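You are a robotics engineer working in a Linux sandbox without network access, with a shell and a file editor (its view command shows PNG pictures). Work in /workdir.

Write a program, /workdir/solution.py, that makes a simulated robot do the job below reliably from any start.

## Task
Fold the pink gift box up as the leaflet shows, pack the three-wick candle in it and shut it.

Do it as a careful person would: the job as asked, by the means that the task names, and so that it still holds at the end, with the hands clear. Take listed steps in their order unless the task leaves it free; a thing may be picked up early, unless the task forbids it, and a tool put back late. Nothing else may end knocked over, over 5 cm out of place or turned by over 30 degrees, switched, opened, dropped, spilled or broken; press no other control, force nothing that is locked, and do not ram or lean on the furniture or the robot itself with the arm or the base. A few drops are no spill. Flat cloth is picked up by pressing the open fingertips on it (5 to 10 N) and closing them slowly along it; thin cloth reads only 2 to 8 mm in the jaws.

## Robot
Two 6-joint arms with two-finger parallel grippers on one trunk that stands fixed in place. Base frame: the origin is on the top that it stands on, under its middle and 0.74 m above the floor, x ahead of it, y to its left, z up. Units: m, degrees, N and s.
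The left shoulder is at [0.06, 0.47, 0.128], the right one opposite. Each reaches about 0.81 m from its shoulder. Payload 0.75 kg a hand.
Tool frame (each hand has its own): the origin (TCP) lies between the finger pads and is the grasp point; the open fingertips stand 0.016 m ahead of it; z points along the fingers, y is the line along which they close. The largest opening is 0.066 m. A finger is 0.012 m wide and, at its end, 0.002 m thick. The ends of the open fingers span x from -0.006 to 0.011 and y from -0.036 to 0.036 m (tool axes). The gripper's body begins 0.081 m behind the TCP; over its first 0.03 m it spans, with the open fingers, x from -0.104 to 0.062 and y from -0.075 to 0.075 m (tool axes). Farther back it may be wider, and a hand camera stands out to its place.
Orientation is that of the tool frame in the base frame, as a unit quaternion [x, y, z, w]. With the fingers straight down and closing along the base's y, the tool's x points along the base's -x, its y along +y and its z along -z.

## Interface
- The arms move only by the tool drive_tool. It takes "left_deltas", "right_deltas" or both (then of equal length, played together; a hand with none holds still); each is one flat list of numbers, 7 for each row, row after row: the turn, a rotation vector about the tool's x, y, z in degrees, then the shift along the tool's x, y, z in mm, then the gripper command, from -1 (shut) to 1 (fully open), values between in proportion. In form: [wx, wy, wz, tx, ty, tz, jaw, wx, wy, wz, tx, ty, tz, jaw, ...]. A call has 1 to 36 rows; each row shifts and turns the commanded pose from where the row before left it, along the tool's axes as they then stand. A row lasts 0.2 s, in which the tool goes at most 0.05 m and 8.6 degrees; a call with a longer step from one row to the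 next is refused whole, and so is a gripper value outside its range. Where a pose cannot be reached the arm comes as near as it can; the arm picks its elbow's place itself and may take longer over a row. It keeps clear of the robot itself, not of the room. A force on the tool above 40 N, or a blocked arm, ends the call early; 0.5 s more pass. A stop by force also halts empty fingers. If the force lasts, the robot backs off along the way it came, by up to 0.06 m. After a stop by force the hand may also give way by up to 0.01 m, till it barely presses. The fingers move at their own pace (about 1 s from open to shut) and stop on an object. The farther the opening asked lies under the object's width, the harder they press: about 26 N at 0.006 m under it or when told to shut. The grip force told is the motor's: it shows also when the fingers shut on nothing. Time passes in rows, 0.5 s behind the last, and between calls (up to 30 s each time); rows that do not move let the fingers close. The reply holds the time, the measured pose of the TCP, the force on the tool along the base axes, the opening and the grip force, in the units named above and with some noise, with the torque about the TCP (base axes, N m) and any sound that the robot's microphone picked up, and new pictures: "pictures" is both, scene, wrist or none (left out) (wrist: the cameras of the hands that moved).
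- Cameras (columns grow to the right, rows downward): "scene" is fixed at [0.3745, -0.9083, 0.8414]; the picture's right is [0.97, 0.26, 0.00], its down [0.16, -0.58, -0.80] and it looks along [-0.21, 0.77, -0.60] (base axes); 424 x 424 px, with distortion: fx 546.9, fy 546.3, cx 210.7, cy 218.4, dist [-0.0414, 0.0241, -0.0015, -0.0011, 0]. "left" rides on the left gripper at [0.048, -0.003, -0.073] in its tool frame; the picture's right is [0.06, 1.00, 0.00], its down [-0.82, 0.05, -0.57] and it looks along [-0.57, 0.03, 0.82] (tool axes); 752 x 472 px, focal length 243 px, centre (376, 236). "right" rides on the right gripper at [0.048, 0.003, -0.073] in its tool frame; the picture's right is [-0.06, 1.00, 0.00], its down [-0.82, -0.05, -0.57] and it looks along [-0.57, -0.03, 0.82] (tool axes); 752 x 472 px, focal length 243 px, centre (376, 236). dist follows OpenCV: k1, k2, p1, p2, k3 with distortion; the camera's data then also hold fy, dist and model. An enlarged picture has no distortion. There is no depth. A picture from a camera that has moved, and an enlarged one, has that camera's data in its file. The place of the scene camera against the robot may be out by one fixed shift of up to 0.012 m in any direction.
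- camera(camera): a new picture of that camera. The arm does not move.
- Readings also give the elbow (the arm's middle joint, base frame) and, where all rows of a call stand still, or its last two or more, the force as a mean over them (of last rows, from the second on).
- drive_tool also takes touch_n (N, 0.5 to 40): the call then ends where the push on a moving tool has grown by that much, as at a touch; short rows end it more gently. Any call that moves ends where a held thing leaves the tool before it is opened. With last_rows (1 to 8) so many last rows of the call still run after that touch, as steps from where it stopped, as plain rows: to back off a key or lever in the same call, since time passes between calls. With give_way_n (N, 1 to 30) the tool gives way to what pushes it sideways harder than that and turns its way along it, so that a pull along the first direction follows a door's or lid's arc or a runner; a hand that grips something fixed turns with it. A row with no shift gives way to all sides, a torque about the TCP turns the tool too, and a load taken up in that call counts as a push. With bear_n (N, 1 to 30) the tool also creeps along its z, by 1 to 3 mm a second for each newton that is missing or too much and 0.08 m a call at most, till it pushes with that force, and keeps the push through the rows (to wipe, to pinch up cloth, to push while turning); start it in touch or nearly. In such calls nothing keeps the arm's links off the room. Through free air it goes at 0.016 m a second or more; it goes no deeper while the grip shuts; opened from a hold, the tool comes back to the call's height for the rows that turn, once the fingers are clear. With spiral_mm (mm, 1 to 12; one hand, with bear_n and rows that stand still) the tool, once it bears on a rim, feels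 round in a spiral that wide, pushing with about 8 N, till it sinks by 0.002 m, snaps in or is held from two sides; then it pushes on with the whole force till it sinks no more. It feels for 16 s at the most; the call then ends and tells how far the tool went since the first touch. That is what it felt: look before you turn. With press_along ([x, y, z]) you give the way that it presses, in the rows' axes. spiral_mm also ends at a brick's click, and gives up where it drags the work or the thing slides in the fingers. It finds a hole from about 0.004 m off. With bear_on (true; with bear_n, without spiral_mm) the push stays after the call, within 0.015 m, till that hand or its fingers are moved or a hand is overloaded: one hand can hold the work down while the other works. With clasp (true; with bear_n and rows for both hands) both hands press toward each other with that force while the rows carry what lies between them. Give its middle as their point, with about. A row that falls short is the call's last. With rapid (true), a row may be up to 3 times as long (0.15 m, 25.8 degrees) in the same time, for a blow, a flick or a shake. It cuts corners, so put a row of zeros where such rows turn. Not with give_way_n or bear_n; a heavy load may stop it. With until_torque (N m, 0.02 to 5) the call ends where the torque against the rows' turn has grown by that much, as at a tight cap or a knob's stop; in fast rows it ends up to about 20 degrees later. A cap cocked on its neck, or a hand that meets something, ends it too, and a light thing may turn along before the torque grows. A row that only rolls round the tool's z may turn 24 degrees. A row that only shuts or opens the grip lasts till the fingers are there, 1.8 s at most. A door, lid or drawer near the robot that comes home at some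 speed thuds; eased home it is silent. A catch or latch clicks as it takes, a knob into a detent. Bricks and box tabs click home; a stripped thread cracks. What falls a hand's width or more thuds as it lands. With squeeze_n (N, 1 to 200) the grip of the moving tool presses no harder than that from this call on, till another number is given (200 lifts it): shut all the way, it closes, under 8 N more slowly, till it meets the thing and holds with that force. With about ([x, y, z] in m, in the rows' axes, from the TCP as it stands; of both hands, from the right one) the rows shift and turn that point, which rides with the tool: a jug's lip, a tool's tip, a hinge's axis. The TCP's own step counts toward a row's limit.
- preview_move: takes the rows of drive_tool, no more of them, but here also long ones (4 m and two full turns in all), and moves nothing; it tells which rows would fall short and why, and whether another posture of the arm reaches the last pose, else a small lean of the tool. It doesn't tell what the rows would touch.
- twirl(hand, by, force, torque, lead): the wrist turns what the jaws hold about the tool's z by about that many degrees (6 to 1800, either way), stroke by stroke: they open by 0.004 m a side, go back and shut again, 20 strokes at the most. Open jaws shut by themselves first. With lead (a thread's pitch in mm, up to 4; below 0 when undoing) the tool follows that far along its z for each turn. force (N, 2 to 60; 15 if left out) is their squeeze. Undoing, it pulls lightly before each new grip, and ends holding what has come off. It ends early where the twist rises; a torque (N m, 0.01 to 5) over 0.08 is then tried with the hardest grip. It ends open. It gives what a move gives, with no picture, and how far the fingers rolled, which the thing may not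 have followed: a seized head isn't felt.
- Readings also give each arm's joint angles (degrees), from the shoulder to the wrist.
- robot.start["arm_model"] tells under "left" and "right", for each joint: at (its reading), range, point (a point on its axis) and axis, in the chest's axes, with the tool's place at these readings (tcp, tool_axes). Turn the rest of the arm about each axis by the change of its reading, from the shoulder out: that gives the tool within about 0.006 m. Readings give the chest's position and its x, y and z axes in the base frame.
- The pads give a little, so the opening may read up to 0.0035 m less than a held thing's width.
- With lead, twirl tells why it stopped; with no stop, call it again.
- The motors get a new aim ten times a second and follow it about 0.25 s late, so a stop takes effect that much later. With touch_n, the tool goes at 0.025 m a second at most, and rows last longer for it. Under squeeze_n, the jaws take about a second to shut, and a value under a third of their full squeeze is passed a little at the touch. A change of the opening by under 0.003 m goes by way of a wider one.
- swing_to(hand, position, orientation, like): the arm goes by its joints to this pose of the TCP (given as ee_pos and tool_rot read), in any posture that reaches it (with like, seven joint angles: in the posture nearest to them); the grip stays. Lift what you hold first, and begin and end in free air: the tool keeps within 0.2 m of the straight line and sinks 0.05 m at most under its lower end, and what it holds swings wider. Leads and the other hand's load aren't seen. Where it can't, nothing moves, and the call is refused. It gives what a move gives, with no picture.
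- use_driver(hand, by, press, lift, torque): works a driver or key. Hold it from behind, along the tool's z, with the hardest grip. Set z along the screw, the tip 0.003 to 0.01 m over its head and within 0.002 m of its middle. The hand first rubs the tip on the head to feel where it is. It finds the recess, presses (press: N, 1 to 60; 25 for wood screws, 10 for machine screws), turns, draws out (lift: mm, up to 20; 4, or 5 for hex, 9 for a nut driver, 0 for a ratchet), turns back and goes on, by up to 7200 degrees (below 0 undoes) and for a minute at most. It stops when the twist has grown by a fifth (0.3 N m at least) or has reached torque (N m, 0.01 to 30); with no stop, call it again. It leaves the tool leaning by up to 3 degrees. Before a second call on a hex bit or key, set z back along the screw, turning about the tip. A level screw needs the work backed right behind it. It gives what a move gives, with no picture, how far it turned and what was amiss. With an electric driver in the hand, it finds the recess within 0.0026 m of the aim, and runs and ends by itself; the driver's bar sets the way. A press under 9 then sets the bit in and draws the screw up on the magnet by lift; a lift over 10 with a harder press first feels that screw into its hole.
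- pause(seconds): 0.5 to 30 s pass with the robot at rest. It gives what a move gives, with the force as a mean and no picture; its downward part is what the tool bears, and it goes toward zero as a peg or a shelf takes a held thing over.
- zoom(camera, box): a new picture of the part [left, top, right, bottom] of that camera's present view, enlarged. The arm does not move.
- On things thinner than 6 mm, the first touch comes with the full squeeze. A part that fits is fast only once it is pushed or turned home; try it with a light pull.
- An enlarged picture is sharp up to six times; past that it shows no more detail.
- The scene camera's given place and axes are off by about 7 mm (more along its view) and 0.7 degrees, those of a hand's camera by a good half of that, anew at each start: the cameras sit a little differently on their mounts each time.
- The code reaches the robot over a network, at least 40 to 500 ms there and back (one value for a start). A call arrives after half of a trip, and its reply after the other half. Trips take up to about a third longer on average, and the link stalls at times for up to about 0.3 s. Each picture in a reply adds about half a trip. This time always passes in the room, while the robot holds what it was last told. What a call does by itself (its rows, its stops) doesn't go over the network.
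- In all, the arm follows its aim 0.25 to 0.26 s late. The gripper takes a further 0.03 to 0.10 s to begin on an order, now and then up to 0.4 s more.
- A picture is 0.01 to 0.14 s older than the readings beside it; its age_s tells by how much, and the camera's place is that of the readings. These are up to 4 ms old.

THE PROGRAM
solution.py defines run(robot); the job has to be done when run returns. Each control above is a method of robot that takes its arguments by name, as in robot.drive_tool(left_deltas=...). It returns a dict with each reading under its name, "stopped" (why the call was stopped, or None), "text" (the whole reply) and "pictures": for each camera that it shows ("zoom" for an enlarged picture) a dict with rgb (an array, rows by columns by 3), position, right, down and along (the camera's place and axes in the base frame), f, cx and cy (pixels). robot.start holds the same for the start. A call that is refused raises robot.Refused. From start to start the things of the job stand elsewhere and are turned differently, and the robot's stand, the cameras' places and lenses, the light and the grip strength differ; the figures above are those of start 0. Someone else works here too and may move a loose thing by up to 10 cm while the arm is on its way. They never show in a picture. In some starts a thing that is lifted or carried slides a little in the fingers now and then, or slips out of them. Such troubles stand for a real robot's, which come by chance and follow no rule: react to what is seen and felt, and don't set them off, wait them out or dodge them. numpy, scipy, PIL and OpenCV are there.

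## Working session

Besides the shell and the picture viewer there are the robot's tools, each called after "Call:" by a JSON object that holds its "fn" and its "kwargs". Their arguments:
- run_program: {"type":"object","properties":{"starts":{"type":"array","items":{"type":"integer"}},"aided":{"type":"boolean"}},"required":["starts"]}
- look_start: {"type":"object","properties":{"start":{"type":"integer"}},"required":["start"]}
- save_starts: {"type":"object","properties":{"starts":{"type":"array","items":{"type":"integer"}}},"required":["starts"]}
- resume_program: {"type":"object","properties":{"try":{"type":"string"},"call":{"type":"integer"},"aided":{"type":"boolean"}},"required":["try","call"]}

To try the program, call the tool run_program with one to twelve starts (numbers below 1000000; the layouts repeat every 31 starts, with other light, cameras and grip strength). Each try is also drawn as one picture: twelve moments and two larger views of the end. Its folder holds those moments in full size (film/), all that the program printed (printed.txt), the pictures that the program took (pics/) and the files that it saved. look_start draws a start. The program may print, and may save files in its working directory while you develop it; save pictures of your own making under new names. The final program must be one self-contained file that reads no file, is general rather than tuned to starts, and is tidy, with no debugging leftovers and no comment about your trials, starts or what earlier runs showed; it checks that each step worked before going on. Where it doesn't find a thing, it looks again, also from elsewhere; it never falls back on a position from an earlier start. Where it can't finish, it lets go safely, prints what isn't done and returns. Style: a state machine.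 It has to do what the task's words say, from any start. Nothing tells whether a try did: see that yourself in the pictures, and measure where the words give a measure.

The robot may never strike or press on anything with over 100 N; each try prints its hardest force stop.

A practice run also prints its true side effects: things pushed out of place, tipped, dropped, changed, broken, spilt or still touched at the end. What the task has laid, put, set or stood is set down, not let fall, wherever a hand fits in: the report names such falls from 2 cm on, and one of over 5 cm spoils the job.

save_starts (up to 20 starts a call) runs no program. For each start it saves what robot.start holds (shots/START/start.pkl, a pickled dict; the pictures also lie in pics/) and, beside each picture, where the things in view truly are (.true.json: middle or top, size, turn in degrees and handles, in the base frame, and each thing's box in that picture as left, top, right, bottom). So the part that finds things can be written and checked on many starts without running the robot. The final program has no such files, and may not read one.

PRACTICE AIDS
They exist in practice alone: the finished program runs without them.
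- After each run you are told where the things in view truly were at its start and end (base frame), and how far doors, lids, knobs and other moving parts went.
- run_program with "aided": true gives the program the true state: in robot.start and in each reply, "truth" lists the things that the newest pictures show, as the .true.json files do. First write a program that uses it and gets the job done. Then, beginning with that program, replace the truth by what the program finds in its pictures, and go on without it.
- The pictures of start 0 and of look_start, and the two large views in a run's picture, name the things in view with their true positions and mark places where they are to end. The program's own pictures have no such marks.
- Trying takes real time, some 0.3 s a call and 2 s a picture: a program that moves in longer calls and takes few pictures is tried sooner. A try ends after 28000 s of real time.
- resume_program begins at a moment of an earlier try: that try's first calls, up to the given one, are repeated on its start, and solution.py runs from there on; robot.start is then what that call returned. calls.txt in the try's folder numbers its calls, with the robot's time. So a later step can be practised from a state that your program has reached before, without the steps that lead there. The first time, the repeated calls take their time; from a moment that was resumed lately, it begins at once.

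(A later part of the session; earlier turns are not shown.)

```bash
cd /workdir/dev; cat geo.py c29.py st.py e19.py e20.py e21.py; cat mk.sh dr.sh lg.sh rs.py
```

```text
# name: parent, a point of the hinge, the way the flat panel points from it, outline of the flat panel
def _panels():
    notch=[(106,11),(101,9.5),(97.5,6),(96,0),(97.5,-6),(101,-9.5),(106,-11)]
    tuck=[(-211.7,73.3),(-236,73.3),(-244,71.5),(-251.5,66.5),(-256,60),(-258,52)]
    P={'base':(None,(0,0),(1,0),[(54,88.3),(-54,88.3),(-54,-88.3),(54,-88.3)]),
       'front':('base',(54,0),(1,0),[(54,-85.3),(106,-85.3),*notch[::-1],(106,85.3),(54,85.3)]),
       'back':('base',(-54,0),(-1,0),[(-54,85.3),(-107,85.3),(-107,-85.3),(-54,-85.3)]),
       'lid':('back',(-107,0),(-1,0),[(-107,77),(-211.7,77),(-211.7,-77),(-107,-77)]),
       'tuck':('lid',(-211.7,0),(-1,0),tuck+[(u,-v) for u,v in tuck[::-1]])}
    ear=[(56.5,85),(103.8,85),(102.3,109),(88.3,134),(60,134),(56.5,130.5)]
    for s,n in((1,'L'),(-1,'R')):
        side={'fear':('front',85,ear),'bear':('back',85,[(-u,v) for u,v in ear[::-1]]),
              'wing':('lid',77,[(-109.5,77),(-110.5,85),(-114,92),(-120,99),(-128,106),(-140,114),(-153,121.3),(-189,121.3),(-204.5,77)]),
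              'outer':('base',88.3,[(55,88.3),(55,141.3),(-55,141.3),(-55,88.3)]),
              'top':('outer'+n,141.3,[(50.5,141.3),(50.5,148.1),(-50.5,148.1),(-50.5,141.3)]),
              'inner':('top'+n,148.1,[(50.5,148.1),(48,198),(-48,198),(-50.5,148.1)])}
        for k,(parent,v0,line) in side.items(): P[k+n]=(parent,(0,v0*s),(0,s),[(u,v*s) for u,v in line[::s]])
    return P
PANELS=_panels(); HINGES=list(PANELS)[1:]
def folded(angles):
    T={'base':np.eye(4)}
    for k in HINGES:
        parent,h,d,_=PANELS[k]; h=np.array([*h,1.5]); R=rv(np.array([d[1],-d[0],0])*rad(angles.get(k,0)))
        T[k]=T[parent]@pose(R,h-R@h)
    return T
CAL29=[([0.0221934,0.01799,-0.0202644,-0.0236154,0.0730581,0.0086813],[7.465,0.997,1.294]),([-0.00007,-0.004422,0.004529,-0.00003,-0.004572,-0.015071],[-1.74,1.378,-1.357])]
HOME=Aim((230,220,150),lean(0,15),66)
def setup(robot):
    g=Rig(robot)
    for h,(a,b) in zip(HANDS,CAL29): g.dq[h]=np.array(a); g.sh[h]=np.array(b); g.sync(h)
    for h in HANDS: g.swing(h,HOME)
    g.call('camera',camera='scene'); g.frame()
    return g
def finger(p,M,gap,d,f=(0,0,0)):
    "aim at which the fingertip on the side d has its lowest corner at p"
    s=np.sign(M[:,1]@d); return Aim(np.array(p,float)-M[:,1]*s*gap/2+M[:,0]*5.5*np.clip(M[2,0]*8,-1,1),M,gap,f)
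def look(g):
    g.call('camera',camera='scene'); g.frame()
def hold(g,h,u,v,M,gap=66,N=10):
    a=Aim((u,v,3+5.5*abs(M[2,0])),M,gap); g.swing(h,a.by(0,0,110)); g.move(h,a.by(0,0,10)); g.go(h,a,a.but(f=(0,0,-N)),step=6)
def leave(g,h,rise=110,*away):
    a=g.now(h); a=a.but(p=np.r_[g.tip(h)[:2],a.p[2]],f=np.zeros(3),m=np.zeros(3)); g.go(h,a,a.by(0,0,12),step=12); g.go(h,a.by(0,0,rise),*[a.by(0,0,rise).by(*d) for d in away])
def yaw(F): return deg(np.arctan2(F[1,0],F[0,0]))
def drag(g,x,y,turn,N=5):
    F0=g.F; y0=yaw(F0); u=np.clip(125*np.tan(rad(y0+turn)/2),-40,40)
    A={h:Aim((u*SIDE[h],125,3),slant(90,8,-90),0) for h in HANDS}
    for h in HANDS: g.swing(h,A[h].by(0,0,120))
    g.both(*[[A[h].by(0,0,12)] for h in HANDS]); A={h:a.but(f=np.array([0,0,-N])) for h,a in A.items()}; g.both([A[L]],[A[R]],step=6)
    n=int(max(abs(turn-y0)/5,np.hypot(*(F0[:2,3]-(x,y)))/14,1))+1
    Fs=[pose(Rz(rad(y0+(turn-y0)*t)),F0[:3,3]+t*((x,y,0)-F0[:3,3])) for t in np.linspace(0,1,n+1)[1:]]
    g.F=Fs[-1]; g.play({h:[A[h].mirrored(h).into(F) for F in Fs] for h in HANDS})
    for h in HANDS: g.show(h,f"dragged {g.r[h+'_ft_force']}")
    w=[A[h].but(p=np.r_[g.tip(h)[:2],3],f=np.zeros(3)) for h in HANDS]; g.both(*[[b.by(0,0,14)] for b in w],step=12); g.both(*[[b.by(0,0,120)] for b in w]); look(g); log(g.F[:2,3],yaw(g.F))
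def span(A,d,tilt,gap,cam):
    "hand whose inner fingertip is at A and whose outer one lies gap along d, raised by tilt"
    d=np.array([*d,0.]); y=d*cos(tilt)+[0,0,sin(tilt)]; z=d*sin(tilt)-[0,0,cos(tilt)]
    return Aim(np.array(A,float)+y*gap/2,framex(z,[cos(cam),sin(cam),0]),gap)
def tips(g,h,d):
    "heights of the inner and the outer fingertip"
    T=inv(g.F)@g.true(h); y=T[:3,1]*[1,SIDE[h],1]; y=y*np.sign(y[:2]@d)*g.r[h+'_opening']*500
    return g.tip(h)[2]-y[2],g.tip(h)[2]+y[2]
def flip(g,h,E,d,cam,top,F=8,N=11,only=None):
    "pins the card behind a crease with one finger and turns the flap up by its edge with the other"
    A=np.array([*E,3.])-np.array([*d,0.])*59
    a=span(A+[0,0,3.6],d,-5.7,66,cam); g.swing(h,a.by(0,0,70)); g.move(h,a.by(0,0,7)); g.touch(h,a); zb=tips(g,h,d)[1]
    a=span(A+[0,0,zb],d,1,66,cam); g.go(h,a.by(0,0,6),step=6,turn=3); g.touch(h,a); za=tips(g,h,d)[0]
    A[2]=za; f=np.array([0,0,-N]); t0=deg((zb+.2-za)/66); g.show(h,f'level {za:.1f} {zb:.1f}',only)
    def at(t,gap,ask):
        a=span(A,d,t,gap,cam); return a.but(f=f,m=np.cross(A-a.p,f)/1000,gap=ask)
    for attempt in range(6):
        g.go(h,at(t0,66,66),step=4,turn=1)
        g.play({h:[at(t0,60,40).mirrored(h).into(g.F)]*5},squeeze_n=F,pictures='scene'); gap=g.r[h+'_opening']*1000; g.show(h,'shut',only)
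        if gap>50: g.go(h,at(top/2,gap-1,40),at(top,gap-3,40),step=3,turn=2.5,pictures='scene'); gap=g.r[h+'_opening']*1000; g.show(h,"top",only)
        a=g.now(h).but(f=np.zeros(3),m=np.zeros(3),gap=66); g.play({h:[b.mirrored(h).into(g.F) for b in(a,a,a.by(0,0,4),a.by(0,0,8))]},squeeze_n=200); a=g.now(h); g.go(h,a.by(*(a.M[:,2]*-15)).by(0,0,10),span(A+[0,0,60],d,10,66,cam),step=15); look(g); g.show(h,'free',only)
        if gap>=48: return za-3
        a=span(A,d,t0,66,cam); g.go(h,a.by(0,0,40)); g.move(h,a.by(0,0,7)); g.go(h,a,step=4)
    assert 0
def on_ear(k,wall,ear,r,s,gap,z=0,skew=30,f=(0,0,0)):
    "fingers astride an ear, their tips r from the wall's crease and s from the ear's"
    out=np.array([k*cos(wall),0,sin(wall)]); e=np.array([-k*sin(wall)*sin(ear),cos(ear),cos(wall)*sin(ear)])
    return Aim(np.array([54*k,85,1.5+z])+r*out+s*e,framex(-e*cos(skew)-out*sin(skew),-out),gap,f)
def wall(g,h,k):
    name='front' if k>0 else 'back'; ear=name[0]+'ear'+TAG[h]; X=lambda w,e:g.expect(**{name:w,ear:e})
    z=flip(g,h,(74*k,134),(0,1),180,38,F=4,N=7); X(0,20)
    B=lambda t:np.interp(t,(0,30,90,135,153),(50,45,0,-25,-35))
    P=lambda t,gap=0,f=2:on_ear(k,t,B(t),24,14,gap,z,27,f=(0,0,-f*(t>10)))
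    E=lambda v,w:finger((78*k,v,z+w),P(0).M,32,(0,1,0))
    g.swing(h,E(160,60),-1)
    pin(g,OTHER[h],5,0,7); look(g); g.move(h,E(150,6)); g.go(h,E(142,2),E(120,2.5),step=5,pictures='scene'); g.show(h,'under'); X(0,45); g.go(h,P(0,20),step=5,pictures='scene'); g.show(h,'in')
    g.go(h,P(0),step=10,pictures='scene'); g.show(h,'pinch'); leave(g,OTHER[h],70,(80,160,40))
    if k<0: g.ride(h,P(0),place(245,-20,48),pictures='scene'); g.show(h,'slid')
    for tt in((15,30,45,60,75,90,105,120,130),):
        X(min(137,tt[-1]),B(tt[-1])); g.go(h,*[P(t) for t in tt],step=6,turn=4,pictures='scene'); g.show(h,tt)
    for t,f in((142,5),(151,8)): X(t,B(t)); g.go(h,P(t,f=f),step=6,turn=3,pictures='scene'); g.show(h,t)
    X(88,0); g.go(h,P(135,f=3),P(110),P(88),step=8,turn=5)
    g.ride(h,P(88,f=0),place(215,0,0) if k>0 else place(205,10,12),pictures='scene'); g.show(h,'slid')
    a=P(88,30,0); g.go(h,a,a.by(*a.M[:,2]*-40),a.by(*a.M[:,2]*-45).by(0,0,40),step=12); look(g); g.show(h,'free')
def fetch(g,h,x,y,turn):
    "slides the box by its front wall"
    w=g.ang['front']; out=np.array([cos(w),0,sin(w)]); P=lambda r,gap:Aim(np.array([54,40,1.5])+r*out,framex(-out-[0,.35,0],(0,1,0)),gap)
    g.swing(h,P(120,40)); g.move(h,P(30,40)); g.go(h,P(30,0),step=12); g.ride(h,P(30,0),place(x,y,turn)); g.go(h,P(30,30),P(120,30),step=20); look(g); log('fetched',g.F[:2,3],yaw(g.F))
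def pin(g,h,u=10,v=15,N=8,M=slant(70,25,-150)):
    A=Aim((u,v,4),M,0); g.swing(h,A.by(10,30,120)); g.move(h,A.by(0,0,60),A.by(0,0,10)); g.go(h,A,A.but(f=np.array([0,0,-N])),step=6)
def ear(g,h,k):
    name='fb'[k<0]+'ear'+TAG[h]; w=g.ang['front' if k>0 else 'back']; up=np.array([k*cos(w),0,sin(w)]); n=np.array([-k*sin(w),0,cos(w)]); y=np.array([0,1.,0])
    def P(b,f=0,s=34,c=5):
        m=y*sin(b)-n*cos(b); at=lambda *x:np.interp(b,(0,75,150),x)
        M=lean(at(20,5,-10),at(15,22,14)) if k>0 else lean(at(8,24,30),at(38,31,20),at(220,203,180))
        return Aim(np.array([54*k,85,1.5])+22*up+s*(y*cos(b)+n*sin(b))+c*m,M,0,-f*m*[1,1,0])
    if k>0: g.move(h,P(0,s=38,c=22).by(0,0,60),P(0,s=38,c=18))
    else: g.move(h,P(0,s=80,c=22).by(60,0,30),P(0,s=75,c=22).by(0,0,10),P(0,s=40,c=20))
    for bb in((0,30,60,90),(115,135,150)):
        g.expect(**{name:bb[-1]}); g.work(h,*[P(b,.7) for b in bb],step=9,pictures='scene'); g.show(h,f'{bb} {force(g,h)}','ear front back')
    g.expect(**{name:85}); g.work(h,P(120),P(90),P(80,c=22),step=14); g.go(h,P(80,c=40).by(0,0,50),pictures='scene'); g.show(h,'free','ear front back')
def ears(g,h):
    g.swing(h,Aim((60,160,110),lean(20,15),0)); pin(g,OTHER[h]); look(g)
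    ear(g,h,1); ear(g,h,-1)
def upright(g,h):
    w=g.ang['back']; M=lean(0,45,200); a=Aim((-54-115*cos(w)-25,108,115*sin(w)),M,0)
    g.move(h,a.by(70,70,0),a.by(0,60,0),a); g.expect(back=94,lid=12); g.work(h,Aim((-50,108,115),M,0,(.3,0,0)),Aim((-15,108,112),M,0,(.7,0,0)),pictures='scene'); g.show(h,'push')
    g.expect(back=87,lid=0); g.work(h,Aim((-70,108,115),M,0),step=12); g.go(h,Aim((-70,165,120),M,0),pictures='scene'); g.show(h,'free')
    M=lean(25,10); g.move(h,Aim((100,150,110),M,0),Aim((100,55,60),M,0),Aim((92,55,40),M,0)); g.expect(front=94); g.work(h,Aim((55,55,40),M,0,(-1.5,0,0)),pictures='scene'); g.show(h,'push')
    g.expect(front=87); g.work(h,Aim((80,55,40),M,0)); g.go(h,Aim((95,120,100),M,0),pictures='scene'); g.show(h,'free')
def inner(g,h):
    t=TAG[h]; g.z=flip(g,h,(15,198),(0,1),180,42,only='outer top inner'); g.expect(**{'top'+t:8,'inner'+t:16}); g.swing(h,Aim((40,170,130),lean(10,10),66))
def on_side(o,c,r=38,gap=None,f=0,z=0):
    a=o+c; t=np.interp(c,(0,134,180),(0,20,66)); v=88.3+53*cos(o)+6.8*cos(o+t)+r*cos(a)+2*sin(a); w=z+1.5+53*sin(o)+6.8*sin(o+t)+r*sin(a)-2*cos(a)
    gap=np.interp(a,(130,190),(0,60)) if gap is None else gap
    return finger((4,v,w),lean(np.interp(a,(60,160),(22,8)),np.interp(a,(20,70,120,165,215),(40,36,22,12,0))),gap,(0,-1,0),(0,-f*sin(a),f*cos(a)))
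def curl(g,h):
    t=TAG[h]; only='outer top inner ear front back'.replace('r ','r'+t+' ').replace('top','top'+t); P=on_side
    g.move(h,P(0,4,70).by(0,0,80),P(0,4,66)); g.go(h,P(0,5,44),step=6)
    for oc in(((12,25),(30,35),(50,45),(70,55),(85,70)),((90,95),(90,112))):
        o,c=oc[-1]; g.expect(**{'outer'+t:o,'top'+t:c/7,'inner'+t:c*6/7}); g.work(h,*[P(o,c,f=1) for o,c in oc],step=6,pictures='scene'); g.show(h,oc[-1],only)
def click(g,h):
    t=TAG[h]; only='outer top inner ear front back'.replace('r ','r'+t+' ').replace('top','top'+t); P=on_side
    for c,gap,f in((130,52,2),(142,42,3),(154,32,4),(166,22,4),(178,12,4),(180,0,4)):
        g.expect(**{'top'+t:c-114,'inner'+t:114}); a=P(90,c,gap=max(gap,10)); g.go(h,a.but(gap=gap,f=np.array([0,0,-f*sin(c)])),step=5,pictures='scene'); g.show(h,c,only)
    g.zoomat((0,88*SIDE[h],40),110)
    a=g.now(h).but(gap=40); g.go(h,a,a.by(0,0,90),step=14,pictures='scene'); g.show(h,'free',only)
def on_front(lift=0,gap=0,N=0,r=28): return Aim((54,38,1.5+r+lift),lean(0,25,270),gap,(0,0,-N))
def grab(g,h,to=None):
    g.swing(h,on_front(0,44,0,130).by(8,30,0)); g.move(h,on_front(0,44,0,65).by(8,16,0),on_front(0,44).by(6,0,0)); g.go(h,on_front(0,0).by(3,0,0),step=14)
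    if to: g.ride(h,on_front(),place(*to))
    g.go(h,on_front(-1,0,6),step=4,pictures='scene'); g.show(h,'grab','front back'); g.frame(); g.aim[h]=g.aim[h]
def let_go(g,h):
    a=g.now(h).but(f=np.zeros(3),m=np.zeros(3)); g.go(h,a,a.but(gap=36).by(5,0,0),a.but(gap=36).by(8,25,60),step=20)
def ears(g,h):
    g.swing(h,Aim((60,160,110),lean(20,15),0)); grab(g,OTHER[h],(215,0,0))
    ear(g,h,1); ear(g,h,-1)
def upright(g,h):
    w=g.ang['back']; M=lean(0,45,200); a=Aim((-54-115*cos(w)-25,108,115*sin(w)),M,0)
    g.move(h,a.by(70,70,0),a.by(0,60,0),a); g.expect(back=94,lid=12); g.work(h,Aim((-50,108,115),M,0,(.3,0,0)),Aim((-15,108,112),M,0,(.7,0,0)),pictures='scene'); g.show(h,'push')
    g.expect(back=87,lid=0); g.work(h,Aim((-70,108,115),M,0),step=12); g.go(h,Aim((-70,165,120),M,0),Aim((0,200,120),M,0),pictures='scene'); g.show(h,'free')
def on_side(o,t,i,r,fn=0,ft=0,gap=None,d=-1):
    a=o+t+i; v=88.3+53*cos(o)+6.8*cos(o+t)+r*cos(a)+2*sin(a); w=1.5+53*sin(o)+6.8*sin(o+t)+r*sin(a)-2*cos(a)
    gap=np.interp(a,(135,190),(0,52)) if gap is None else gap
    return finger((np.interp(a,(0,120),(22,4)),v,w),lean(np.interp(a,(30,100,160),(10,18,8)),np.interp(a,(40,80,120,180,235),(45,38,22,14,0))),gap,(0,d,0),(0,-fn*sin(a)+ft*cos(a),fn*cos(a)+ft*sin(a)))
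def ramp(o,s,z=0):
    M=on_side(o,0,0,0).M; return finger(np.array([22,88.3+110*cos(o),110*sin(o)+z])+M[:,2]*s,M,50,(0,1,0))
def side(g,h):
    T=TAG[h]; only='outer top inner ear front back'.replace('r ','r'+T+' ').replace('top','top'+T); P=on_side; o=OTHER[h]
    X=lambda o,t,i,*_:g.expect(**{'outer'+T:o,'top'+T:t,'inner'+T:i})
    S=lambda tag:g.show(h,tag,only)
    a=ramp(0,19,16); g.move(h,a.by(0,28,80),a.by(0,28,4)); g.go(o,on_front(30).by(-4,0,0),step=8,pictures='scene'); S('tilted'); g.go(h,a,step=6,pictures='scene'); S('under')
    A=[ramp(x,s,z) for x,s,z in((8,18,12),(16,17,7),(24,16,2),(32,15,0))]; n=len(g.path(h,A,6,4)); X(30,4,4)
    g.play({h:g.path(h,A,6,4),o:[on_front(30*(1-t)-t,0,6*(t>.85)).by(-4*(1-t),0,0).mirrored(o).into(g.F) for t in np.linspace(0,1,n+1)[1:]]},pictures='scene'); S('down')
    for w in(((45,4,4,32,1),(65,5,5,33,1),(86,8,7,34,1)),((90,25,9,35,2),(90,50,9,36,2)),((90,70,10,37,2),),((90,90,10,38,2),)):
        X(*w[-1]); g.work(h,*[P(*x,gap=40,d=1) for x in w],step=6,pictures='scene'); S(w[-1])
    X(50,40,0); g.work(h,P(85,65,3,40,gap=40,d=1),P(60,45,0,44,gap=40,d=1),P(40,30,0,66,gap=40,d=1),P(35,30,0,66),step=14,pictures='scene'); S('back')
    for w in(((42,35,0,36),(60,55,3,33,1),(86,70,6,34,1)),((90,90,12,36,2),),((90,90,30,38,2),)):
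        X(*w[-1]); g.work(h,*[P(*x) for x in w],step=6,pictures='scene'); S(w[-1])
    for i,gap in((48,40),(64,29),(76,20),(90,10),(90,0)):
        X(90,90,i); a=P(90,90,i,40,2*cos(i),2*sin(i),gap=max(gap,12)); g.go(h,a.but(gap=gap),step=5,pictures='scene'); S((i,gap))
    g.zoomat((0,88*SIDE[h],40),110)
    a=g.now(h).but(gap=40,f=np.zeros(3)); g.go(h,a,a.by(0,0,90),step=14,pictures='scene'); S('free')
def run(robot):
    g=resume(robot); look(g); g.expect(**g.ang); g.swing(L,Aim((60,200,130),lean(10,10),66))
    wall(g,R,-1); wall(g,R,1)
    ears(g,R); let_go(g,L); ears(g,L); upright(g,L); side(g,L); let_go(g,R)
def wall(g,h,k):
    name='front' if k>0 else 'back'; ear=name[0]+'ear'+TAG[h]; X=lambda w,e:g.expect(**{name:w,ear:e}); o=OTHER[h]
    z=flip(g,h,(74*k,134),(0,1),180,38,F=4.5,N=8); X(0,20)
    B=lambda t:np.interp(t,(0,30,90,135,153),(48,43,0,-25,-35))
    P=lambda t,gap=0,f=2:on_ear(k,t,B(t),24,14,gap,z,26.5-k/2,f=(0,0,-f*(t>10)))
    E=lambda v,w:finger((78*k,v,z+w),P(0).M,32,(0,1,0))
    g.swing(h,E(160,60),-1)
    pin(g,o,5,0,7); look(g)
    g.move(h,E(150,6)); g.go(h,E(142,2),E(120,2.5),step=5,pictures='scene'); g.show(h,'under'); X(0,45); g.go(h,P(0,20),step=5,pictures='scene'); g.show(h,'in')
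    g.go(h,P(0),step=10,pictures='scene'); g.show(h,'pinch')
    leave(g,o,90,(40,160,40))
    for tt in((15,30,45,60,75,90,105,120,130),):
        X(min(137,tt[-1]),B(tt[-1])); g.go(h,*[P(t) for t in tt],step=6,turn=4,pictures='scene'); g.show(h,tt)
    for t,f in((142,5),(151,8)): X(t,B(t)); g.go(h,P(t,f=f),step=6,turn=3,pictures='scene'); g.show(h,t)
    X(88,0); g.go(h,P(135,f=3),P(110),P(88),step=8,turn=5)
    a=P(88,30,0); g.go(h,a,a.by(*a.M[:,2]*-40),a.by(*a.M[:,2]*-45).by(0,0,40),step=12); look(g); g.show(h,'free')
def run(robot):
    g=setup(robot); drag(g,190,-10,8)
    wall(g,R,1); grab(g,R,(245,-20,48)); let_go(g,R); look(g); wall(g,R,-1)
    grab(g,R,(215,0,0)); g.swing(L,Aim((60,160,110),lean(20,15),0)); ear(g,L,1); ear(g,L,-1); let_go(g,R)
    ears(g,R); upright(g,R); side(g,R); let_go(g,L)
    g.swing(L,Aim((30,200,120),lean(10,40),0)); grab(g,R,(215,0,0)); side(g,L); let_go(g,R)
def on_back(w,gap=0,N=0,back=0):
    out=np.array([-cos(w),0,sin(w)]); y=np.array([0,1.,0]); z=-(out*cos(52)+y*sin(52))
    return Aim(np.array([-54,68,1.5])+61*out-z*back,framex(z,y),gap,(0,0,-N))
def grab_back(g,h):
    w=g.ang['back']; g.swing(h,on_back(w,44,0,90).by(0,0,30)); g.move(h,on_back(w,44,0,70),on_back(w,44)); g.go(h,on_back(w),step=14); g.expect(back=91)
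    g.go(h,on_back(w,0,3),on_back(91,0,4),step=4,pictures='scene'); g.show(h,'grab back','front back lid')
def let_go_back(g,h):
    g.go(h,on_back(90),on_back(88,36),on_back(88,36,0,80),step=20)
def on_side(o,t,i,r,fn=0,ft=0,gap=50,d=-1):
    a=o+t+i; v=88.3+53*cos(o)+6.8*cos(o+t)+r*cos(a)+2*sin(a); w=1.5+53*sin(o)+6.8*sin(o+t)+r*sin(a)-2*cos(a)
    return finger((np.interp(a,(0,120),(22,4)),v,w),lean(np.interp(a,(30,100,160),(10,18,8)),np.interp(a,(40,80,120,180,235),(45,40,22,12,0))),gap,(0,d,0),(0,-fn*sin(a)+ft*cos(a),fn*cos(a)+ft*sin(a)))
def tools(g,h):
    T=TAG[h]; only='outer top inner ear front back'.replace('r ','r'+T+' ').replace('top','top'+T)
    return (lambda o,t,i,*_:g.expect(**{'outer'+T:o,'top'+T:t,'inner'+T:i})),lambda tag:g.show(h,tag,only)
def raise_side(g,h,lift=30,shift=-4):
    X,S=tools(g,h); P=on_side; o=OTHER[h]
    a=ramp(0,19,16); g.move(h,a.by(0,28,80),a.by(0,28,4)); g.go(o,on_front(lift).by(shift,0,0),step=8,pictures='scene'); S('tilted'); g.go(h,a,step=6,pictures='scene'); S('under')
    A=[ramp(x,s,z) for x,s,z in((8,18,12),(16,17,7),(24,16,2),(32,15,0))]; n=len(g.path(h,A,6,4)); X(30,4,4)
    g.play({h:g.path(h,A,6,4),o:[on_front(lift*(1-t)-t,0,6*(t>.85)).by(shift*(1-t),0,0).mirrored(o).into(g.F) for t in np.linspace(0,1,n+1)[1:]]},pictures='scene'); S('down')
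    for w in(((45,4,4,32,1),(65,5,5,33,1),(86,8,7,34,1)),((90,25,9,35,2),(90,55,9,36,2))):
        X(*w[-1]); g.work(h,*[P(*x,gap=40,d=1) for x in w],step=6,pictures='scene'); S(w[-1])
    X(50,20,0); g.work(h,P(85,35,3,38,gap=40,d=1),P(60,25,0,42,gap=40,d=1),P(40,18,0,66,gap=40,d=1),P(32,18,0,66),step=14,pictures='scene'); S('back')
def roll_side(g,h):
    X,S=tools(g,h); P=on_side
    for w in(((42,20,0,34),(60,35,3,32,1),(86,50,6,33,1)),((90,70,10,35,2),),((90,90,12,37,2,0,48),),((90,90,30,39,2,0,44),)):
        X(*w[-1]); g.work(h,*[P(*x) for x in w],step=6,pictures='scene'); S(w[-1])
    for i,gap in((48,37),(64,28),(76,20),(90,10),(90,0)):
        X(90,90,i); a=P(90,90,i,40,2*cos(i),2*sin(i),gap=max(gap,12)); g.go(h,a.but(gap=gap),step=5,pictures='scene'); S((i,gap))
    a=g.now(h).but(gap=40,f=np.zeros(3)); g.go(h,a,a.by(0,0,90),step=14,pictures='scene'); S('free')
def run(robot):
    g=setup(robot); drag(g,190,-10,8)
    wall(g,R,1); grab(g,R,(245,-20,48)); let_go(g,R); look(g); wall(g,R,-1)
    grab(g,R,(215,0,0)); g.swing(L,Aim((60,160,110),lean(20,15),0)); ear(g,L,1); ear(g,L,-1); let_go(g,R)
    ears(g,R); raise_side(g,R); let_go(g,L); look(g); grab_back(g,L); g.frame(); roll_side(g,R)
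    g.zoomat((0,-88,40),110)
    if g.ang['outerR']<80 and 'Fake' not in type(robot).__name__: return
    let_go_back(g,L); g.swing(L,Aim((30,200,120),lean(10,40),0)); look(g); grab(g,R,(215,0,0)); raise_side(g,L,20,0); roll_side(g,L); let_go(g,R); g.zoomat((0,0,40),160)
#!/bin/bash
cd /workdir/dev; cat "$@" > ../solution.py; python3 -m py_compile ../solution.py
python3 /workdir/dev/dry.py "$@" | sed -E 's/ [lr]:shank\/[a-zA-Z]+=-?[0-4]\b//g' | grep -vE "^#[0-9]+ line [0-9]+ [a-z_<>]+$"
#!/bin/bash
cd /workdir; d=$(ls -d runs/* | tail -1); cat $d/log.txt | sed 's/  */ /g; s/\[ /[/g'; tail -5 $d/printed.txt
"rs.py try call files... : build solution.py with the rig's state of that call"
import sys,pickle,base64,glob,subprocess
d=glob.glob(f'/workdir/runs/{sys.argv[1]}*')[0]; f=open(d+'/snaps.pkl','rb'); S={}
while True:
    try: x=pickle.load(f); S[x['n']]=x
    except EOFError: break
n=int(sys.argv[2]); k=max(i for i in S if i<=n); x=S[k]; x['n']=n
open('/workdir/dev/state.py','w').write(f"STATE={base64.b64encode(pickle.dumps(x))!r}\n")
subprocess.run(['/workdir/dev/mk.sh',*sys.argv[3:],'state.py']); print(d.split('/')[-1],n,'from snap',k)
```

```bash
cd /workdir; ls runs/057_start29 | head -30; ls runs/057_start29/pics | tail -5; ls start0/pics; cat dev/dry.py; dev/lg.sh | tail -50
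```

```text
calls.txt
film
film.png
log.txt
pics
printed.txt
snaps.pkl
solution.py
179_scene.png
180_zoom.json
180_zoom.png
181_scene.json
181_scene.png
000_left.json
000_left.png
000_right.json
000_right.png
000_scene.json
000_scene.png
"""dry run of solution.py: python3 dry.py [call numbers to draw]"""
import sys,os,itertools
os.chdir('/tmp'); exec(open('/workdir/solution.py').read())
from scipy.spatial import ConvexHull
def bx(x,y,z): return np.array(list(itertools.product(x,y,z)),float)
def pieces(g):
    P={'rail':bx((-17,20),(-75,75),(-73,-100)),'cam':bx((20,62),(-12,12),(-71,-92)),'motor':bx((-38,28),(-30,30),(-100,-132)),
       'd405':np.array([(x,y,z) for y in(-25,25) for x,z in((-102,-95),(-113,-118),(-72,-138),(-38,-132),(-38,-114),(-58,-114))],float),'wrist':bx((-40,20),(-32,32),(-132,-220))}
    for s in(1,-1): P['f+' if s>0 else 'f-']=np.vstack([bx(x,(s*(g/2+a),s*(g/2+b)),(z,)) for x,a,b,z in(((-1,10),0,1.5,16),((-19,20),5,24,-36),((-25,28),7,26,-52),((-18,20),7,26,-73))])
    return P
_c={}
def model(g):
    g=round(g)
    if g not in _c:
        o={}
        for k,V in pieces(g).items():
            H=ConvexHull(V); E={tuple(sorted((t[i],t[i-1]))) for t in H.simplices for i in range(3)}
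            S=np.vstack([np.linspace(V[a],V[b],int(np.linalg.norm(V[a]-V[b])/8)+2) for a,b in E]); o[k]=(V,H.equations,S,H.simplices)
        _c[g]=o
    return _c[g]
def fill(line):
    c=np.array(line,'f4'); lo=c.min(0); hi=c.max(0); G=[p for p in itertools.product(np.arange(lo[0],hi[0],5),np.arange(lo[1],hi[1],5)) if cv2.pointPolygonTest(c,(float(p[0]),float(p[1])),False)>0]
    E=np.vstack([np.linspace(a,b,int(np.linalg.norm(a-b)/3)+2) for a,b in zip(c,np.roll(c,1,0))]); Q=np.vstack([E]+([G] if G else [])); return np.c_[Q,np.full(len(Q),1.5)]
PTS={k:fill(v[3]) for k,v in PANELS.items()}
def dist(eq,P): return (P@eq[:,:3].T+eq[:,3]).max(1).min()
def draw(st,F,ang,views=((0,20),(90,10),(0,90)),c=(0,0,70),sc=.95,n=480):
    tris=[]
    for k,T in folded(ang).items(): tris.append((app(T,np.c_[PANELS[k][3],np.full(len(PANELS[k][3]),1.5)]),(230,150,170)))
    for h,(T,g) in st.items():
        for k,(V,eq,S,sx) in model(g).items():
            W=app(inv(F)@T,V); tris+=[(W[t],(90,140,220) if h==L else (110,200,110)) for t in sx]
    out=[]
    for az,el in views:
        d=np.array([cos(az)*cos(el),sin(az)*cos(el),sin(el)]); r=np.array([-sin(az),cos(az),0]); up=np.cross(d,r); im=np.full((n,n,3),255,'u1'); zb=np.full((n,n),-1e9); Y,X=np.mgrid[:n,:n]
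        for W,col in tris:
            Q=np.c_[(W-c)@r*sc+n/2,n/2-(W-c)@up*sc,W@d]; m=np.zeros((n,n),'u1'); cv2.fillPoly(m,[Q[:,:2].round().astype('i4')],1); m=m>0
            if not m.any(): continue
            a=np.linalg.lstsq(np.c_[Q[:,:2],np.ones(len(Q))],Q[:,2],rcond=None)[0]; z=np.clip(a[0]*X[m]+a[1]*Y[m]+a[2],Q[:,2].min(),Q[:,2].max()); N=np.linalg.svd(W-W.mean(0))[2][2]
            ok=z>zb[m]; ys,xs=Y[m][ok],X[m][ok]; zb[ys,xs]=z[ok]; im[ys,xs]=np.array(col)*(.5+.5*abs(N@unit(d+up*.7+r*.4)))
        out.append(im)
    return np.hstack(out)
class Fake:
    class Refused(Exception): pass
    def __init__(s):
        s.start=pickle.load(open('/workdir/shots/29/start.pkl','rb')); s.ang={}; s.n=0; s.ims=[]; s.g=None; s.t=0
        s.q={h:canon(h,s.start[h+'_joint angles']) for h in HANDS}; s.gap={h:66 for h in HANDS}
    def expect(s,g,ang): s.ang.update(ang)
    def reply(s):
        s.n+=1; r={'text':'','stopped':None,'t':s.t,'pictures':{'scene':s.start['pictures']['scene'],'zoom':None},'truth':[{'name':'pink gift box','centre':BOX,'yaw':YAW[0],'tilt':0},{'name':'three-wick candle','centre':[.108,.269,.017],'yaw':28}]}
        for h in HANDS:
            q=s.q[h]; T=fk(h,q); a=deg(q); k=-SIDE[h]
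            r.update({h+'_ee_pos':T[:3,3]/1000,h+'_tool_rot':Rot.from_matrix(T[:3,:3]).as_quat(),h+'_joint angles':[k*a[0],a[1],0,a[2],k*a[3],a[4],k*a[5]],h+'_opening':(s.gap[h] if s.gap[h]!=40 else 59)/1000})
        return r
    def swing_to(s,hand,like,**k): s.q[hand]=canon(hand,like); s.t+=2.5; print('  swing',hand,deg(s.q[hand]).round()) if (s.q[hand]<LO).any() or (s.q[hand]>HI).any() or 'q' in sys.argv else 0; return s.reply()
    def camera(s,**k): return s.reply()
    zoom=pause=camera
    def drive_tool(s,**k):
        for h in HANDS:
            D=np.reshape(k.get(h+'_deltas',[]),(-1,7))
            if len(D) and(np.linalg.norm(D[:,:3],axis=1).max()>8.6 or np.linalg.norm(D[:,3:6],axis=1).max()>50): print('ROW TOO LONG',s.n+1,np.linalg.norm(D[:,:3],axis=1).max(),np.linalg.norm(D[:,3:6],axis=1).max())
        s.t+=.2*max(len(k.get(h+'_deltas',[]))/7 for h in HANDS)+.9
        return s.reply()
BOX=[.222,-.014,.002];YAW=[90]
fake=Fake(); _play=Rig.play
def play(g,ways,**kw):
    n=max(len(w) for w in ways.values()); bad={}; qa=dict(g.qaim); n0=fake.n
    def note(k,v,lim):
        if v<lim: bad[k]=min(v,bad.get(k,1e9))
    for i in range(n):
        A={h:ways[h][min(i,len(ways[h])-1)] if h in ways else g.aim[h] for h in HANDS}; T={h:A[h].T() for h in HANDS}; Mo={h:model(A[h].gap) for h in HANDS}
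        for h in ways:
            q=ik(h,T[h],qa[h]); note(h[0]+':jump',-deg(abs(q-qa[h]).max()),-14); qa[h]=q
            for j in range(6): note(f'{h[0]}:lim{j}',deg(min(q[j]-LO[j],HI[j]-q[j])),8)
            note(h[0]+':elbow',-deg(q[2]),-152); note(h[0]+':straight',deg(q[2]),40); note(h[0]+':sing',abs(deg(q[4])),12)
            for k,(V,eq,S,_) in Mo[h].items():
                if k[0]!='f': note(f'{h[0]}:{k}/table',app(T[h],V)[:,2].min(),12)
            for k,(V,eq,S,_) in Mo[h].items():
                W=app(T[h],S); note(f'{h[0]}:{k}/mast',(np.hypot(W[:,0],W[:,1])-np.where(W[:,2]<90,55,30)).min(),20)
        D=inv(T[L])@T[R]
        if np.linalg.norm(D[:3,3])<330:
            for a,(_,eq,_,_) in Mo[L].items():
                for b,(_,_,S,_) in Mo[R].items(): note(f'L{a}/R{b}',dist(eq,app(D,S)),15)
        if i==n-1:
            B=folded(fake.ang)
            for h in HANDS:
                for p,Q in PTS.items():
                    Q=app(inv(T[h])@g.F@B[p],Q)
                    for k,(V,eq,S,_) in Mo[h].items():
                        if k[0]=='f': note(f'{h[0]}:shank/{p}',dist(eq,np.vstack([Q[Q[:,2]<4],[999,0,0]]))-1.5,1)
                        else: note(f'{h[0]}:{k}/{p}',dist(eq,Q)-1.5,8)
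    r=_play(g,ways,**kw); BOX[:2]=g.F[:2,3]/1000; YAW[0]=90+deg(np.arctan2(g.F[1,0],g.F[0,0]))
    for h in ways: fake.q[h]=g.qaim[h]; fake.gap[h]=g.aim[h].gap
    g.r.update(fake.reply()); fake.n-=1
    if bad: print(f'#{fake.n} line {sys._getframe(2).f_lineno} {sys._getframe(2).f_code.co_name}',' '.join(f'{k}={v:.0f}' for k,v in bad.items()))
    if any(n0<int(a)<=fake.n for a in sys.argv[1:] if a.isdigit()): fake.ims.append(draw({h:(T[h],A[h].gap) for h in HANDS},g.F,fake.ang))
    return r
Rig.play=play
if __name__=='__main__':
    run(fake); print('calls',fake.n,'time',round(fake.t))
    if fake.ims: cv2.imwrite('/workdir/pics/m1.png',np.vstack(fake.ims)[...,::-1])
#116 (0, 30, 60, 90) [-0.9 1.9 1.9] r [-33 89 35] e [0.4 -0.7 -1. ] g0 fearL82 fearR86 front90 bearL72 bearR-1 back70 |1,5,2 y-2 t0
#117 (115, 135, 150) [-0.6 -0.2 -0.8] r [-45 57 31] e [-1. -1.2 0.3] g0 fearL82 fearR86 front90 bearL72 bearR-1 back65 |1,5,2 y-2 t0
#119 free r [-38 130 83] e [1.9 -0.8 0.4] g0 fearL82 fearR86 front90 bearL72 bearR-1 back65 |1,5,2 y-2 t0
#121 push r [-13 108 111] e [2.2 0.4 -0.8] g0 fearL82 fearR86 front93 bearL72 topR1 bearR-1 back93 wingR38 lid7 |1,5,4 y-2 t3
#123 free r [0 199 120] e [-0.2 -0.7 -0.1] g0 fearL82 fearR86 front90 bearL72 topR1 bearR-1 back78 wingR16 lid1 |1,4,2 y-2 t0
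#125 tilted r [17 196 24] e [0.8 -0. -0.4] g50 fearR86 front75 topR1 bearR-1 back75 |-7,1,16 y0 t15
#126 under r [17 168 21] e [1.4 0.1 0.1] g50 fearR86 front74 topR1 bearR-1 back75 |-7,0,17 y0 t15
#127 down r [18 155 65] e [2.1 1.7 -1. ] g50 fearR86 front89 outerR22 topR7 innerR6 bearR-1 back74 |-5,4,2 y0 t1
#128 (86, 8, 7, 34, 1) r [2 72 106] e [0.2 1.6 -0.2] g40 fearR89 front89 outerR83 topR6 innerR6 bearR-1 back71 |-6,5,2 y-1 t0
#129 (90, 50, 9, 36, 2) r [-1 34 87] e [0.5 -0.3 0.9] g40 fearR90 front88 outerR90 topR39 innerR13 bearR-1 back71 |-6,5,2 y-1 t0
#130 (90, 70, 10, 37, 2) r [-1 27 70] e [0.6 0.4 -0.7] g40 fearR90 front89 outerR90 topR62 innerR16 bearR-1 back71 |-6,5,2 y-1 t0
#131 (90, 90, 10, 38, 2) r [0 26 54] e [1.8 1.3 -0.9] g40 fearR90 front89 outerR90 topR55 innerR53 bearR-1 back71 |-6,5,2 y-1 t0
#132 back r [7 165 99] e [-0.2 0.1 0.9] g0 fearR86 front89 outerR50 topR30 innerR25 bearR-1 back71 |-6,5,2 y-1 t0
#133 (86, 70, 6, 34, 1) r [0 67 66] e [1.5 0.4 -0.7] g25 fearR89 front89 outerR82 topR47 innerR35 bearR-1 back70 |-6,5,2 y-1 t0
#134 (90, 90, 12, 36, 2) r [0 67 62] e [1.5 -4.7 17.5] g52 fearR87 front89 outerR66 topR73 innerR28 bearR-1 back71 |-6,5,2 y-1 t0
 #135 F r [-10. -14. 27.]
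#135 (90, 90, 30, 38, 2) r [0 68 60] e [1.4 -5.2 24.6] g52 fearR87 front89 outerR64 topR81 innerR18 bearR-1 back71 |-6,5,2 y-1 t0
STOPPED 136 stopped in row 3 (right hand): the force on the tool passed its limit at 40 N (the readings are from after the stop); the commanded pose is now the measured one
#136 (48, 40) r [0 66 59] e [-0. 0. 0.] g46 fearR88 front89 outerR70 topR78 innerR22 bearR-1 back70 |-6,5,2 y-1 t0
STOPPED 137 stopped in row 9 (right hand): the force on the tool passed its limit at 40 N (the readings are from after the stop); the commanded pose is now the measured one
#137 (64, 29) r [1 66 60] e [-0. 0. 0.] g48 fearR87 front89 outerR60 topR69 innerR36 bearR-1 back71 |-6,5,2 y-1 t0
STOPPED 138 stopped in row 10 (right hand): the force on the tool passed its limit at 45 N (the readings are from after the stop); the commanded pose is now the measured one
#138 (76, 20) r [1 65 62] e [-0. -0. 0.] g20 fearR87 front89 outerR61 topR70 innerR35 bearR-1 back71 |-6,5,2 y-1 t0
STOPPED 139 stopped in row 11 (right hand): the force on the tool passed its limit at 42 N (the readings are from after the stop); the commanded pose is now the measured one
#139 (90, 10) r [1 63 60] e [-0. 0. 0.] g12 fearR88 front89 outerR68 topR53 innerR55 bearR-1 back71 |-6,5,2 y-1 t0
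 #140 F r [-4. 5. 37.]
#140 (90, 0) r [2 65 57] e [3.2 -20.7 41.7] g0 fearR88 front89 outerR73 topR38 innerR73 bearR-1 back72 |-6,5,2 y-1 t0
STOPPED 142 stopped in row 2 (right hand): the force on the tool passed its limit at 52 N (the readings are from after the stop); the commanded pose is now the measured one
#142 free r [1 63 58] e [0. 0. 0.] g0 fearR88 front89 outerR73 topR48 innerR61 bearR92 back72 |-6,4,2 y0 t0
#149 grab r [58 38 38] e [3.7 -0. 9. ] g2 front90 back76 |4,-8,2 y2 t0
#151 tilted l [15 196 23] e [-0.3 0.1 -1.4] g49 fearL82 front82 bearL72 back75 |-1,-8,9 y1 t8
#152 under l [16 168 22] e [-0.1 0.5 1.5] g49 fearL82 front82 bearL72 back75 |-0,-8,10 y1 t9
 #153 F r [2. -0. 30.]
#153 down l [17 155 65] e [0.9 0.8 -0.9] g49 innerL8 topL10 outerL19 fearL82 front87 bearL72 back74 |-2,-8,2 y1 t0
#154 (86, 8, 7, 34, 1) l [0 71 104] e [-1.1 0.7 -1.8] g40 innerL5 topL6 outerL81 fearL89 front88 bearL72 back71 |-2,-8,2 y1 t0
#155 (90, 50, 9, 36, 2) l [-1 35 86] e [0.1 0.9 -0.5] g40 innerL13 topL35 outerL90 fearL90 front88 bearL94 back71 |-2,-7,2 y2 t0
#156 (90, 70, 10, 37, 2) l [-2 28 70] e [-0.1 1.6 -0.8] g40 innerL13 topL62 outerL89 fearL89 front88 bearL97 back71 |-2,-7,2 y2 t0
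#157 (90, 90, 10, 38, 2) l [-2 26 55] e [-0.1 1.9 0.5] g40 innerL47 topL57 outerL90 fearL90 front88 bearL99 back71 |-1,-7,2 y2 t0
#158 back l [7 166 99] e [-0.2 1.4 0.8] g0 innerL22 topL30 outerL49 fearL85 front89 bearL99 back71 |-1,-7,2 y2 t0
#159 (86, 70, 6, 34, 1) l [-2 67 65] e [-0.2 0.8 -1.4] g25 innerL34 topL50 outerL79 fearL88 front88 bearL99 back70 |-1,-7,2 y2 t0
#160 (90, 90, 12, 36, 2) l [-1 72 45] e [0. 0.7 -0.1] g52 innerL60 topL51 outerL84 fearL89 front89 bearL99 back70 |-1,-7,2 y2 t0
#161 (90, 90, 30, 38, 2) l [-1 76 34] e [0.6 2.3 -1.6] g52 innerL92 topL40 outerL88 fearL89 front89 bearL89 back70 |-1,-7,2 y2 t0
#162 (48, 40) l [-1 70 31] e [0.5 -2.9 4.4] g41 innerL98 topL39 outerL88 fearL89 front89 bearL89 back71 |-1,-7,2 y2 t0
#163 (64, 29) l [-1 67 30] e [0.1 -9.2 9.7] g30 innerL104 topL36 outerL89 fearL89 front89 bearL89 back71 |-1,-7,2 y2 t0
#164 (76, 20) l [-1 69 30] e [0.3 -11. 13. ] g26 innerL111 topL33 outerL89 fearL89 front89 bearL89 back71 |-1,-7,2 y2 t0
 #165 F l [8. -30. 9.]
#165 (90, 10) l [-1 70 30] e [0. -15.3 14.7] g25 innerL112 topL33 outerL89 fearL90 front90 bearL89 back72 |-1,-6,2 y2 t0
 #166 F l [8. -30. 9.]
#166 (90, 0) l [-1 71 30] e [0. -15. 14.7] g24 innerL112 topL34 outerL89 fearL90 front90 bearL89 back72 |-1,-6,2 y2 t0
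#168 free l [0 87 100] e [1.4 1.4 -5.4] g40 innerL65 topL31 outerL51 fearL86 front90 bearL73 back73 |-1,-6,2 y2 t0
```

View /workdir/start0/pics/000_scene.png

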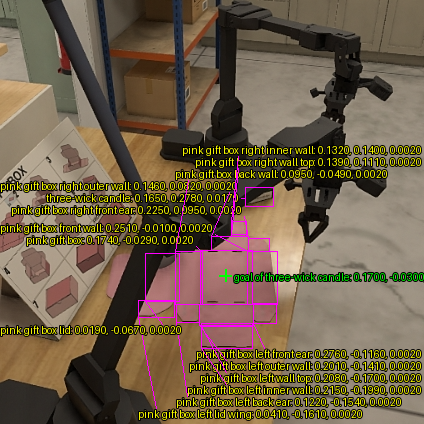

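```bash
cd /workdir/dev; sed -i 's/return finger((np.interp(a,(0,120),(22,4)),v,w),lean(np.interp(a,(30,100,160),(10,18,8)),np.interp(a,(40,80,120,180,235),(45,40,22,12,0)))/return finger((np.interp(a,(0,120),(22,8)),v,w),lean(np.interp(a,(30,100,160),(10,20,14)),np.interp(a,(40,80,120,180,235),(45,40,22,12,0)))/' e21.py; ./mk.sh mot.py geo.py c29.py st.py e19.py e20.py e21.py; ./dr.sh | tail -42
```

```text
#28 line 371 wall r:lim5=6
#29 line 371 wall r:lim5=7
#30 line 371 wall r:lim5=6
#31 line 372 wall r:lim5=6
#35 line 375 wall r:cam/table=12
#38 line 377 wall r:cam/table=12 r:cam/innerR=7
#39 line 378 wall r:cam/table=12
#69 line 224 leave l:lim5=3
#120 line 389 grab_back l:jump=-16 l:rail/wingL=2
#121 line 389 grab_back l:rail/wingL=2
#122 line 390 grab_back l:rail/wingL=2
#123 line 410 roll_side l:rail/wingL=2
#124 line 410 roll_side l:rail/wingL=2
#125 line 410 roll_side l:rail/wingL=2
#126 line 410 roll_side l:rail/wingL=2
#127 line 412 roll_side l:rail/wingL=2
#128 line 412 roll_side l:rail/wingL=2
#129 line 412 roll_side l:rail/wingL=2
#130 line 412 roll_side l:rail/wingL=2
#131 line 412 roll_side l:rail/wingL=2
#132 line 413 roll_side l:rail/wingL=2
calls 160 time 347
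```

Call:
{"fn": "run_program", "kwargs": {"starts": [29], "aided": true}}

```text
start 29: the program ran to its end; ended at 308 s after 133 calls; force stops 1, the hardest at 40 N; side effects: gift mailer lid is still touched; gift mailer right dust is still touched; picture: runs/058_start29/film.png
truly, at the start (base frame, m): pink gift box middle [0.222, -0.014, 0.002], turned 89.0 degrees; three-wick candle middle [0.108, 0.269, 0.017], turned 28.0 degrees; pink gift box inside top [0.218, -0.014, 0.003], turned 89.0 degrees; pink gift box left front ear middle [0.3, -0.123, 0.002], turned to -0.0 degrees (shut 90.0, open 0.0); pink gift box front wall middle [0.302, -0.014, 0.002], turned to 0.0 degrees (shut 90.0, open 0.0); pink gift box left outer wall middle [0.22, -0.129, 0.002], turned to -0.0 degrees (shut 90.0, open 0.0); pink gift box left wall top middle [0.22, -0.158, 0.002], turned to 0.0 degrees (shut 90.0, open 0.0); pink gift box right front ear middle [0.302, 0.094, 0.002], turned to -0.0 degrees (shut 90.0, open 0.0); pink gift box left inner wall middle [0.22, -0.188, 0.002], turned to 0.0 degrees (shut 90.0, open 0.0); pink gift box left back ear middle [0.141, -0.121, 0.002], turned to 0.0 degrees (shut 90.0, open 0.0); pink gift box right outer wall middle [0.223, 0.101, 0.002], turned to -0.0 degrees (shut 90.0, open 0.0); pink gift box back wall middle [0.141, -0.013, 0.002], turned to -0.0 degrees (shut 90.0, open 0.0); pink gift box right inner wall middle [0.223, 0.161, 0.002], turned to 0.0 degrees (shut 90.0, open 0.0); pink gift box right wall top middle [0.223, 0.131, 0.002], turned to 0.0 degrees (shut 90.0, open 0.0); pink gift box right back ear middle [0.143, 0.096, 0.002], turned to 0.0 degrees (shut 90.0, open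 0.0); pink gift box left lid wing middle [0.06, -0.108, 0.002], turned to 0.0 degrees (shut 90.0, open 0.0)
truly, at the end (base frame, m): pink gift box middle [0.21, 0.013, 0.002], turned 96.0 degrees; three-wick candle middle [0.108, 0.269, 0.017], turned 28.0 degrees; pink gift box inside top [0.206, 0.012, 0.004], turned 96.0 degrees; pink gift box right lid wing middle [0.133, 0.102, 0.108], turned to -1.2 degrees (shut 90.0, open 0.0); pink gift box right back ear middle [0.165, 0.101, 0.03], turned to 71.7 degrees (shut 90.0, open 0.0); pink gift box left inner wall middle [0.22, -0.083, 0.06], turned to 65.7 degrees (shut 90.0, open 0.0); pink gift box left lid wing middle [0.153, -0.09, 0.108], turned to 1.2 degrees (shut 90.0, open 0.0); pink gift box lid middle [0.143, 0.006, 0.107], turned to 1.2 degrees (shut 90.0, open 0.0); pink gift box left wall top middle [0.222, -0.108, 0.047], turned to 41.6 degrees (shut 90.0, open 0.0); pink gift box back wall middle [0.152, 0.007, 0.029], turned to 81.9 degrees (shut 90.0, open 0.0); pink gift box left front ear middle [0.254, -0.07, 0.031], turned to 85.2 degrees (shut 90.0, open 0.0); pink gift box right outer wall middle [0.198, 0.127, 0.002], turned to 0.8 degrees (shut 90.0, open 0.0); pink gift box left outer wall middle [0.221, -0.092, 0.023], turned to 51.6 degrees (shut 90.0, open 0.0); pink gift box right front ear middle [0.236, 0.104, 0.03], turned to 82.7 degrees (shut 90.0, open 0.0); pink gift box left back ear middle [0.185, -0.079, 0.031], turned to 80.2 degrees (shut 90.0, open 0.0); pink gift box right wall top middle [0.195, 0.157, 0.003], turned to 0.1 degrees (shut 90.0, open 0.0)
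truly, parts that move: pink gift box left front ear turns from 90 (shut) to 0 (open) degrees: -0 at the start, -29.3 to 164.5 on the way, 85.2 at the end; pink gift box front wall turns from 90 (shut) to 0 (open) degrees: 0 at the start, 0 to 143.9 on the way, 82 at the end; pink gift box left outer wall turns from 90 (shut) to 0 (open) degrees: -0 at the start, -0.1 to 92.2 on the way, 51.6 at the end; pink gift box left wall top turns from 90 (shut) to 0 (open) degrees: 0 at the start, 0 to 74.9 on the way, 41.6 at the end; pink gift box right front ear turns from 90 (shut) to 0 (open) degrees: -0 at the start, -15.3 to 160.2 on the way, 82.7 at the end; pink gift box left inner wall turns from 90 (shut) to 0 (open) degrees: 0 at the start, 0 to 112 on the way, 65.7 at the end; pink gift box left back ear turns from 90 (shut) to 0 (open) degrees: 0 at the start, -32 to 101.1 on the way, 80.2 at the end; pink gift box right outer wall turns from 90 (shut) to 0 (open) degrees: -0 at the start, -0.2 to 1.3 on the way, 0.8 at the end
```

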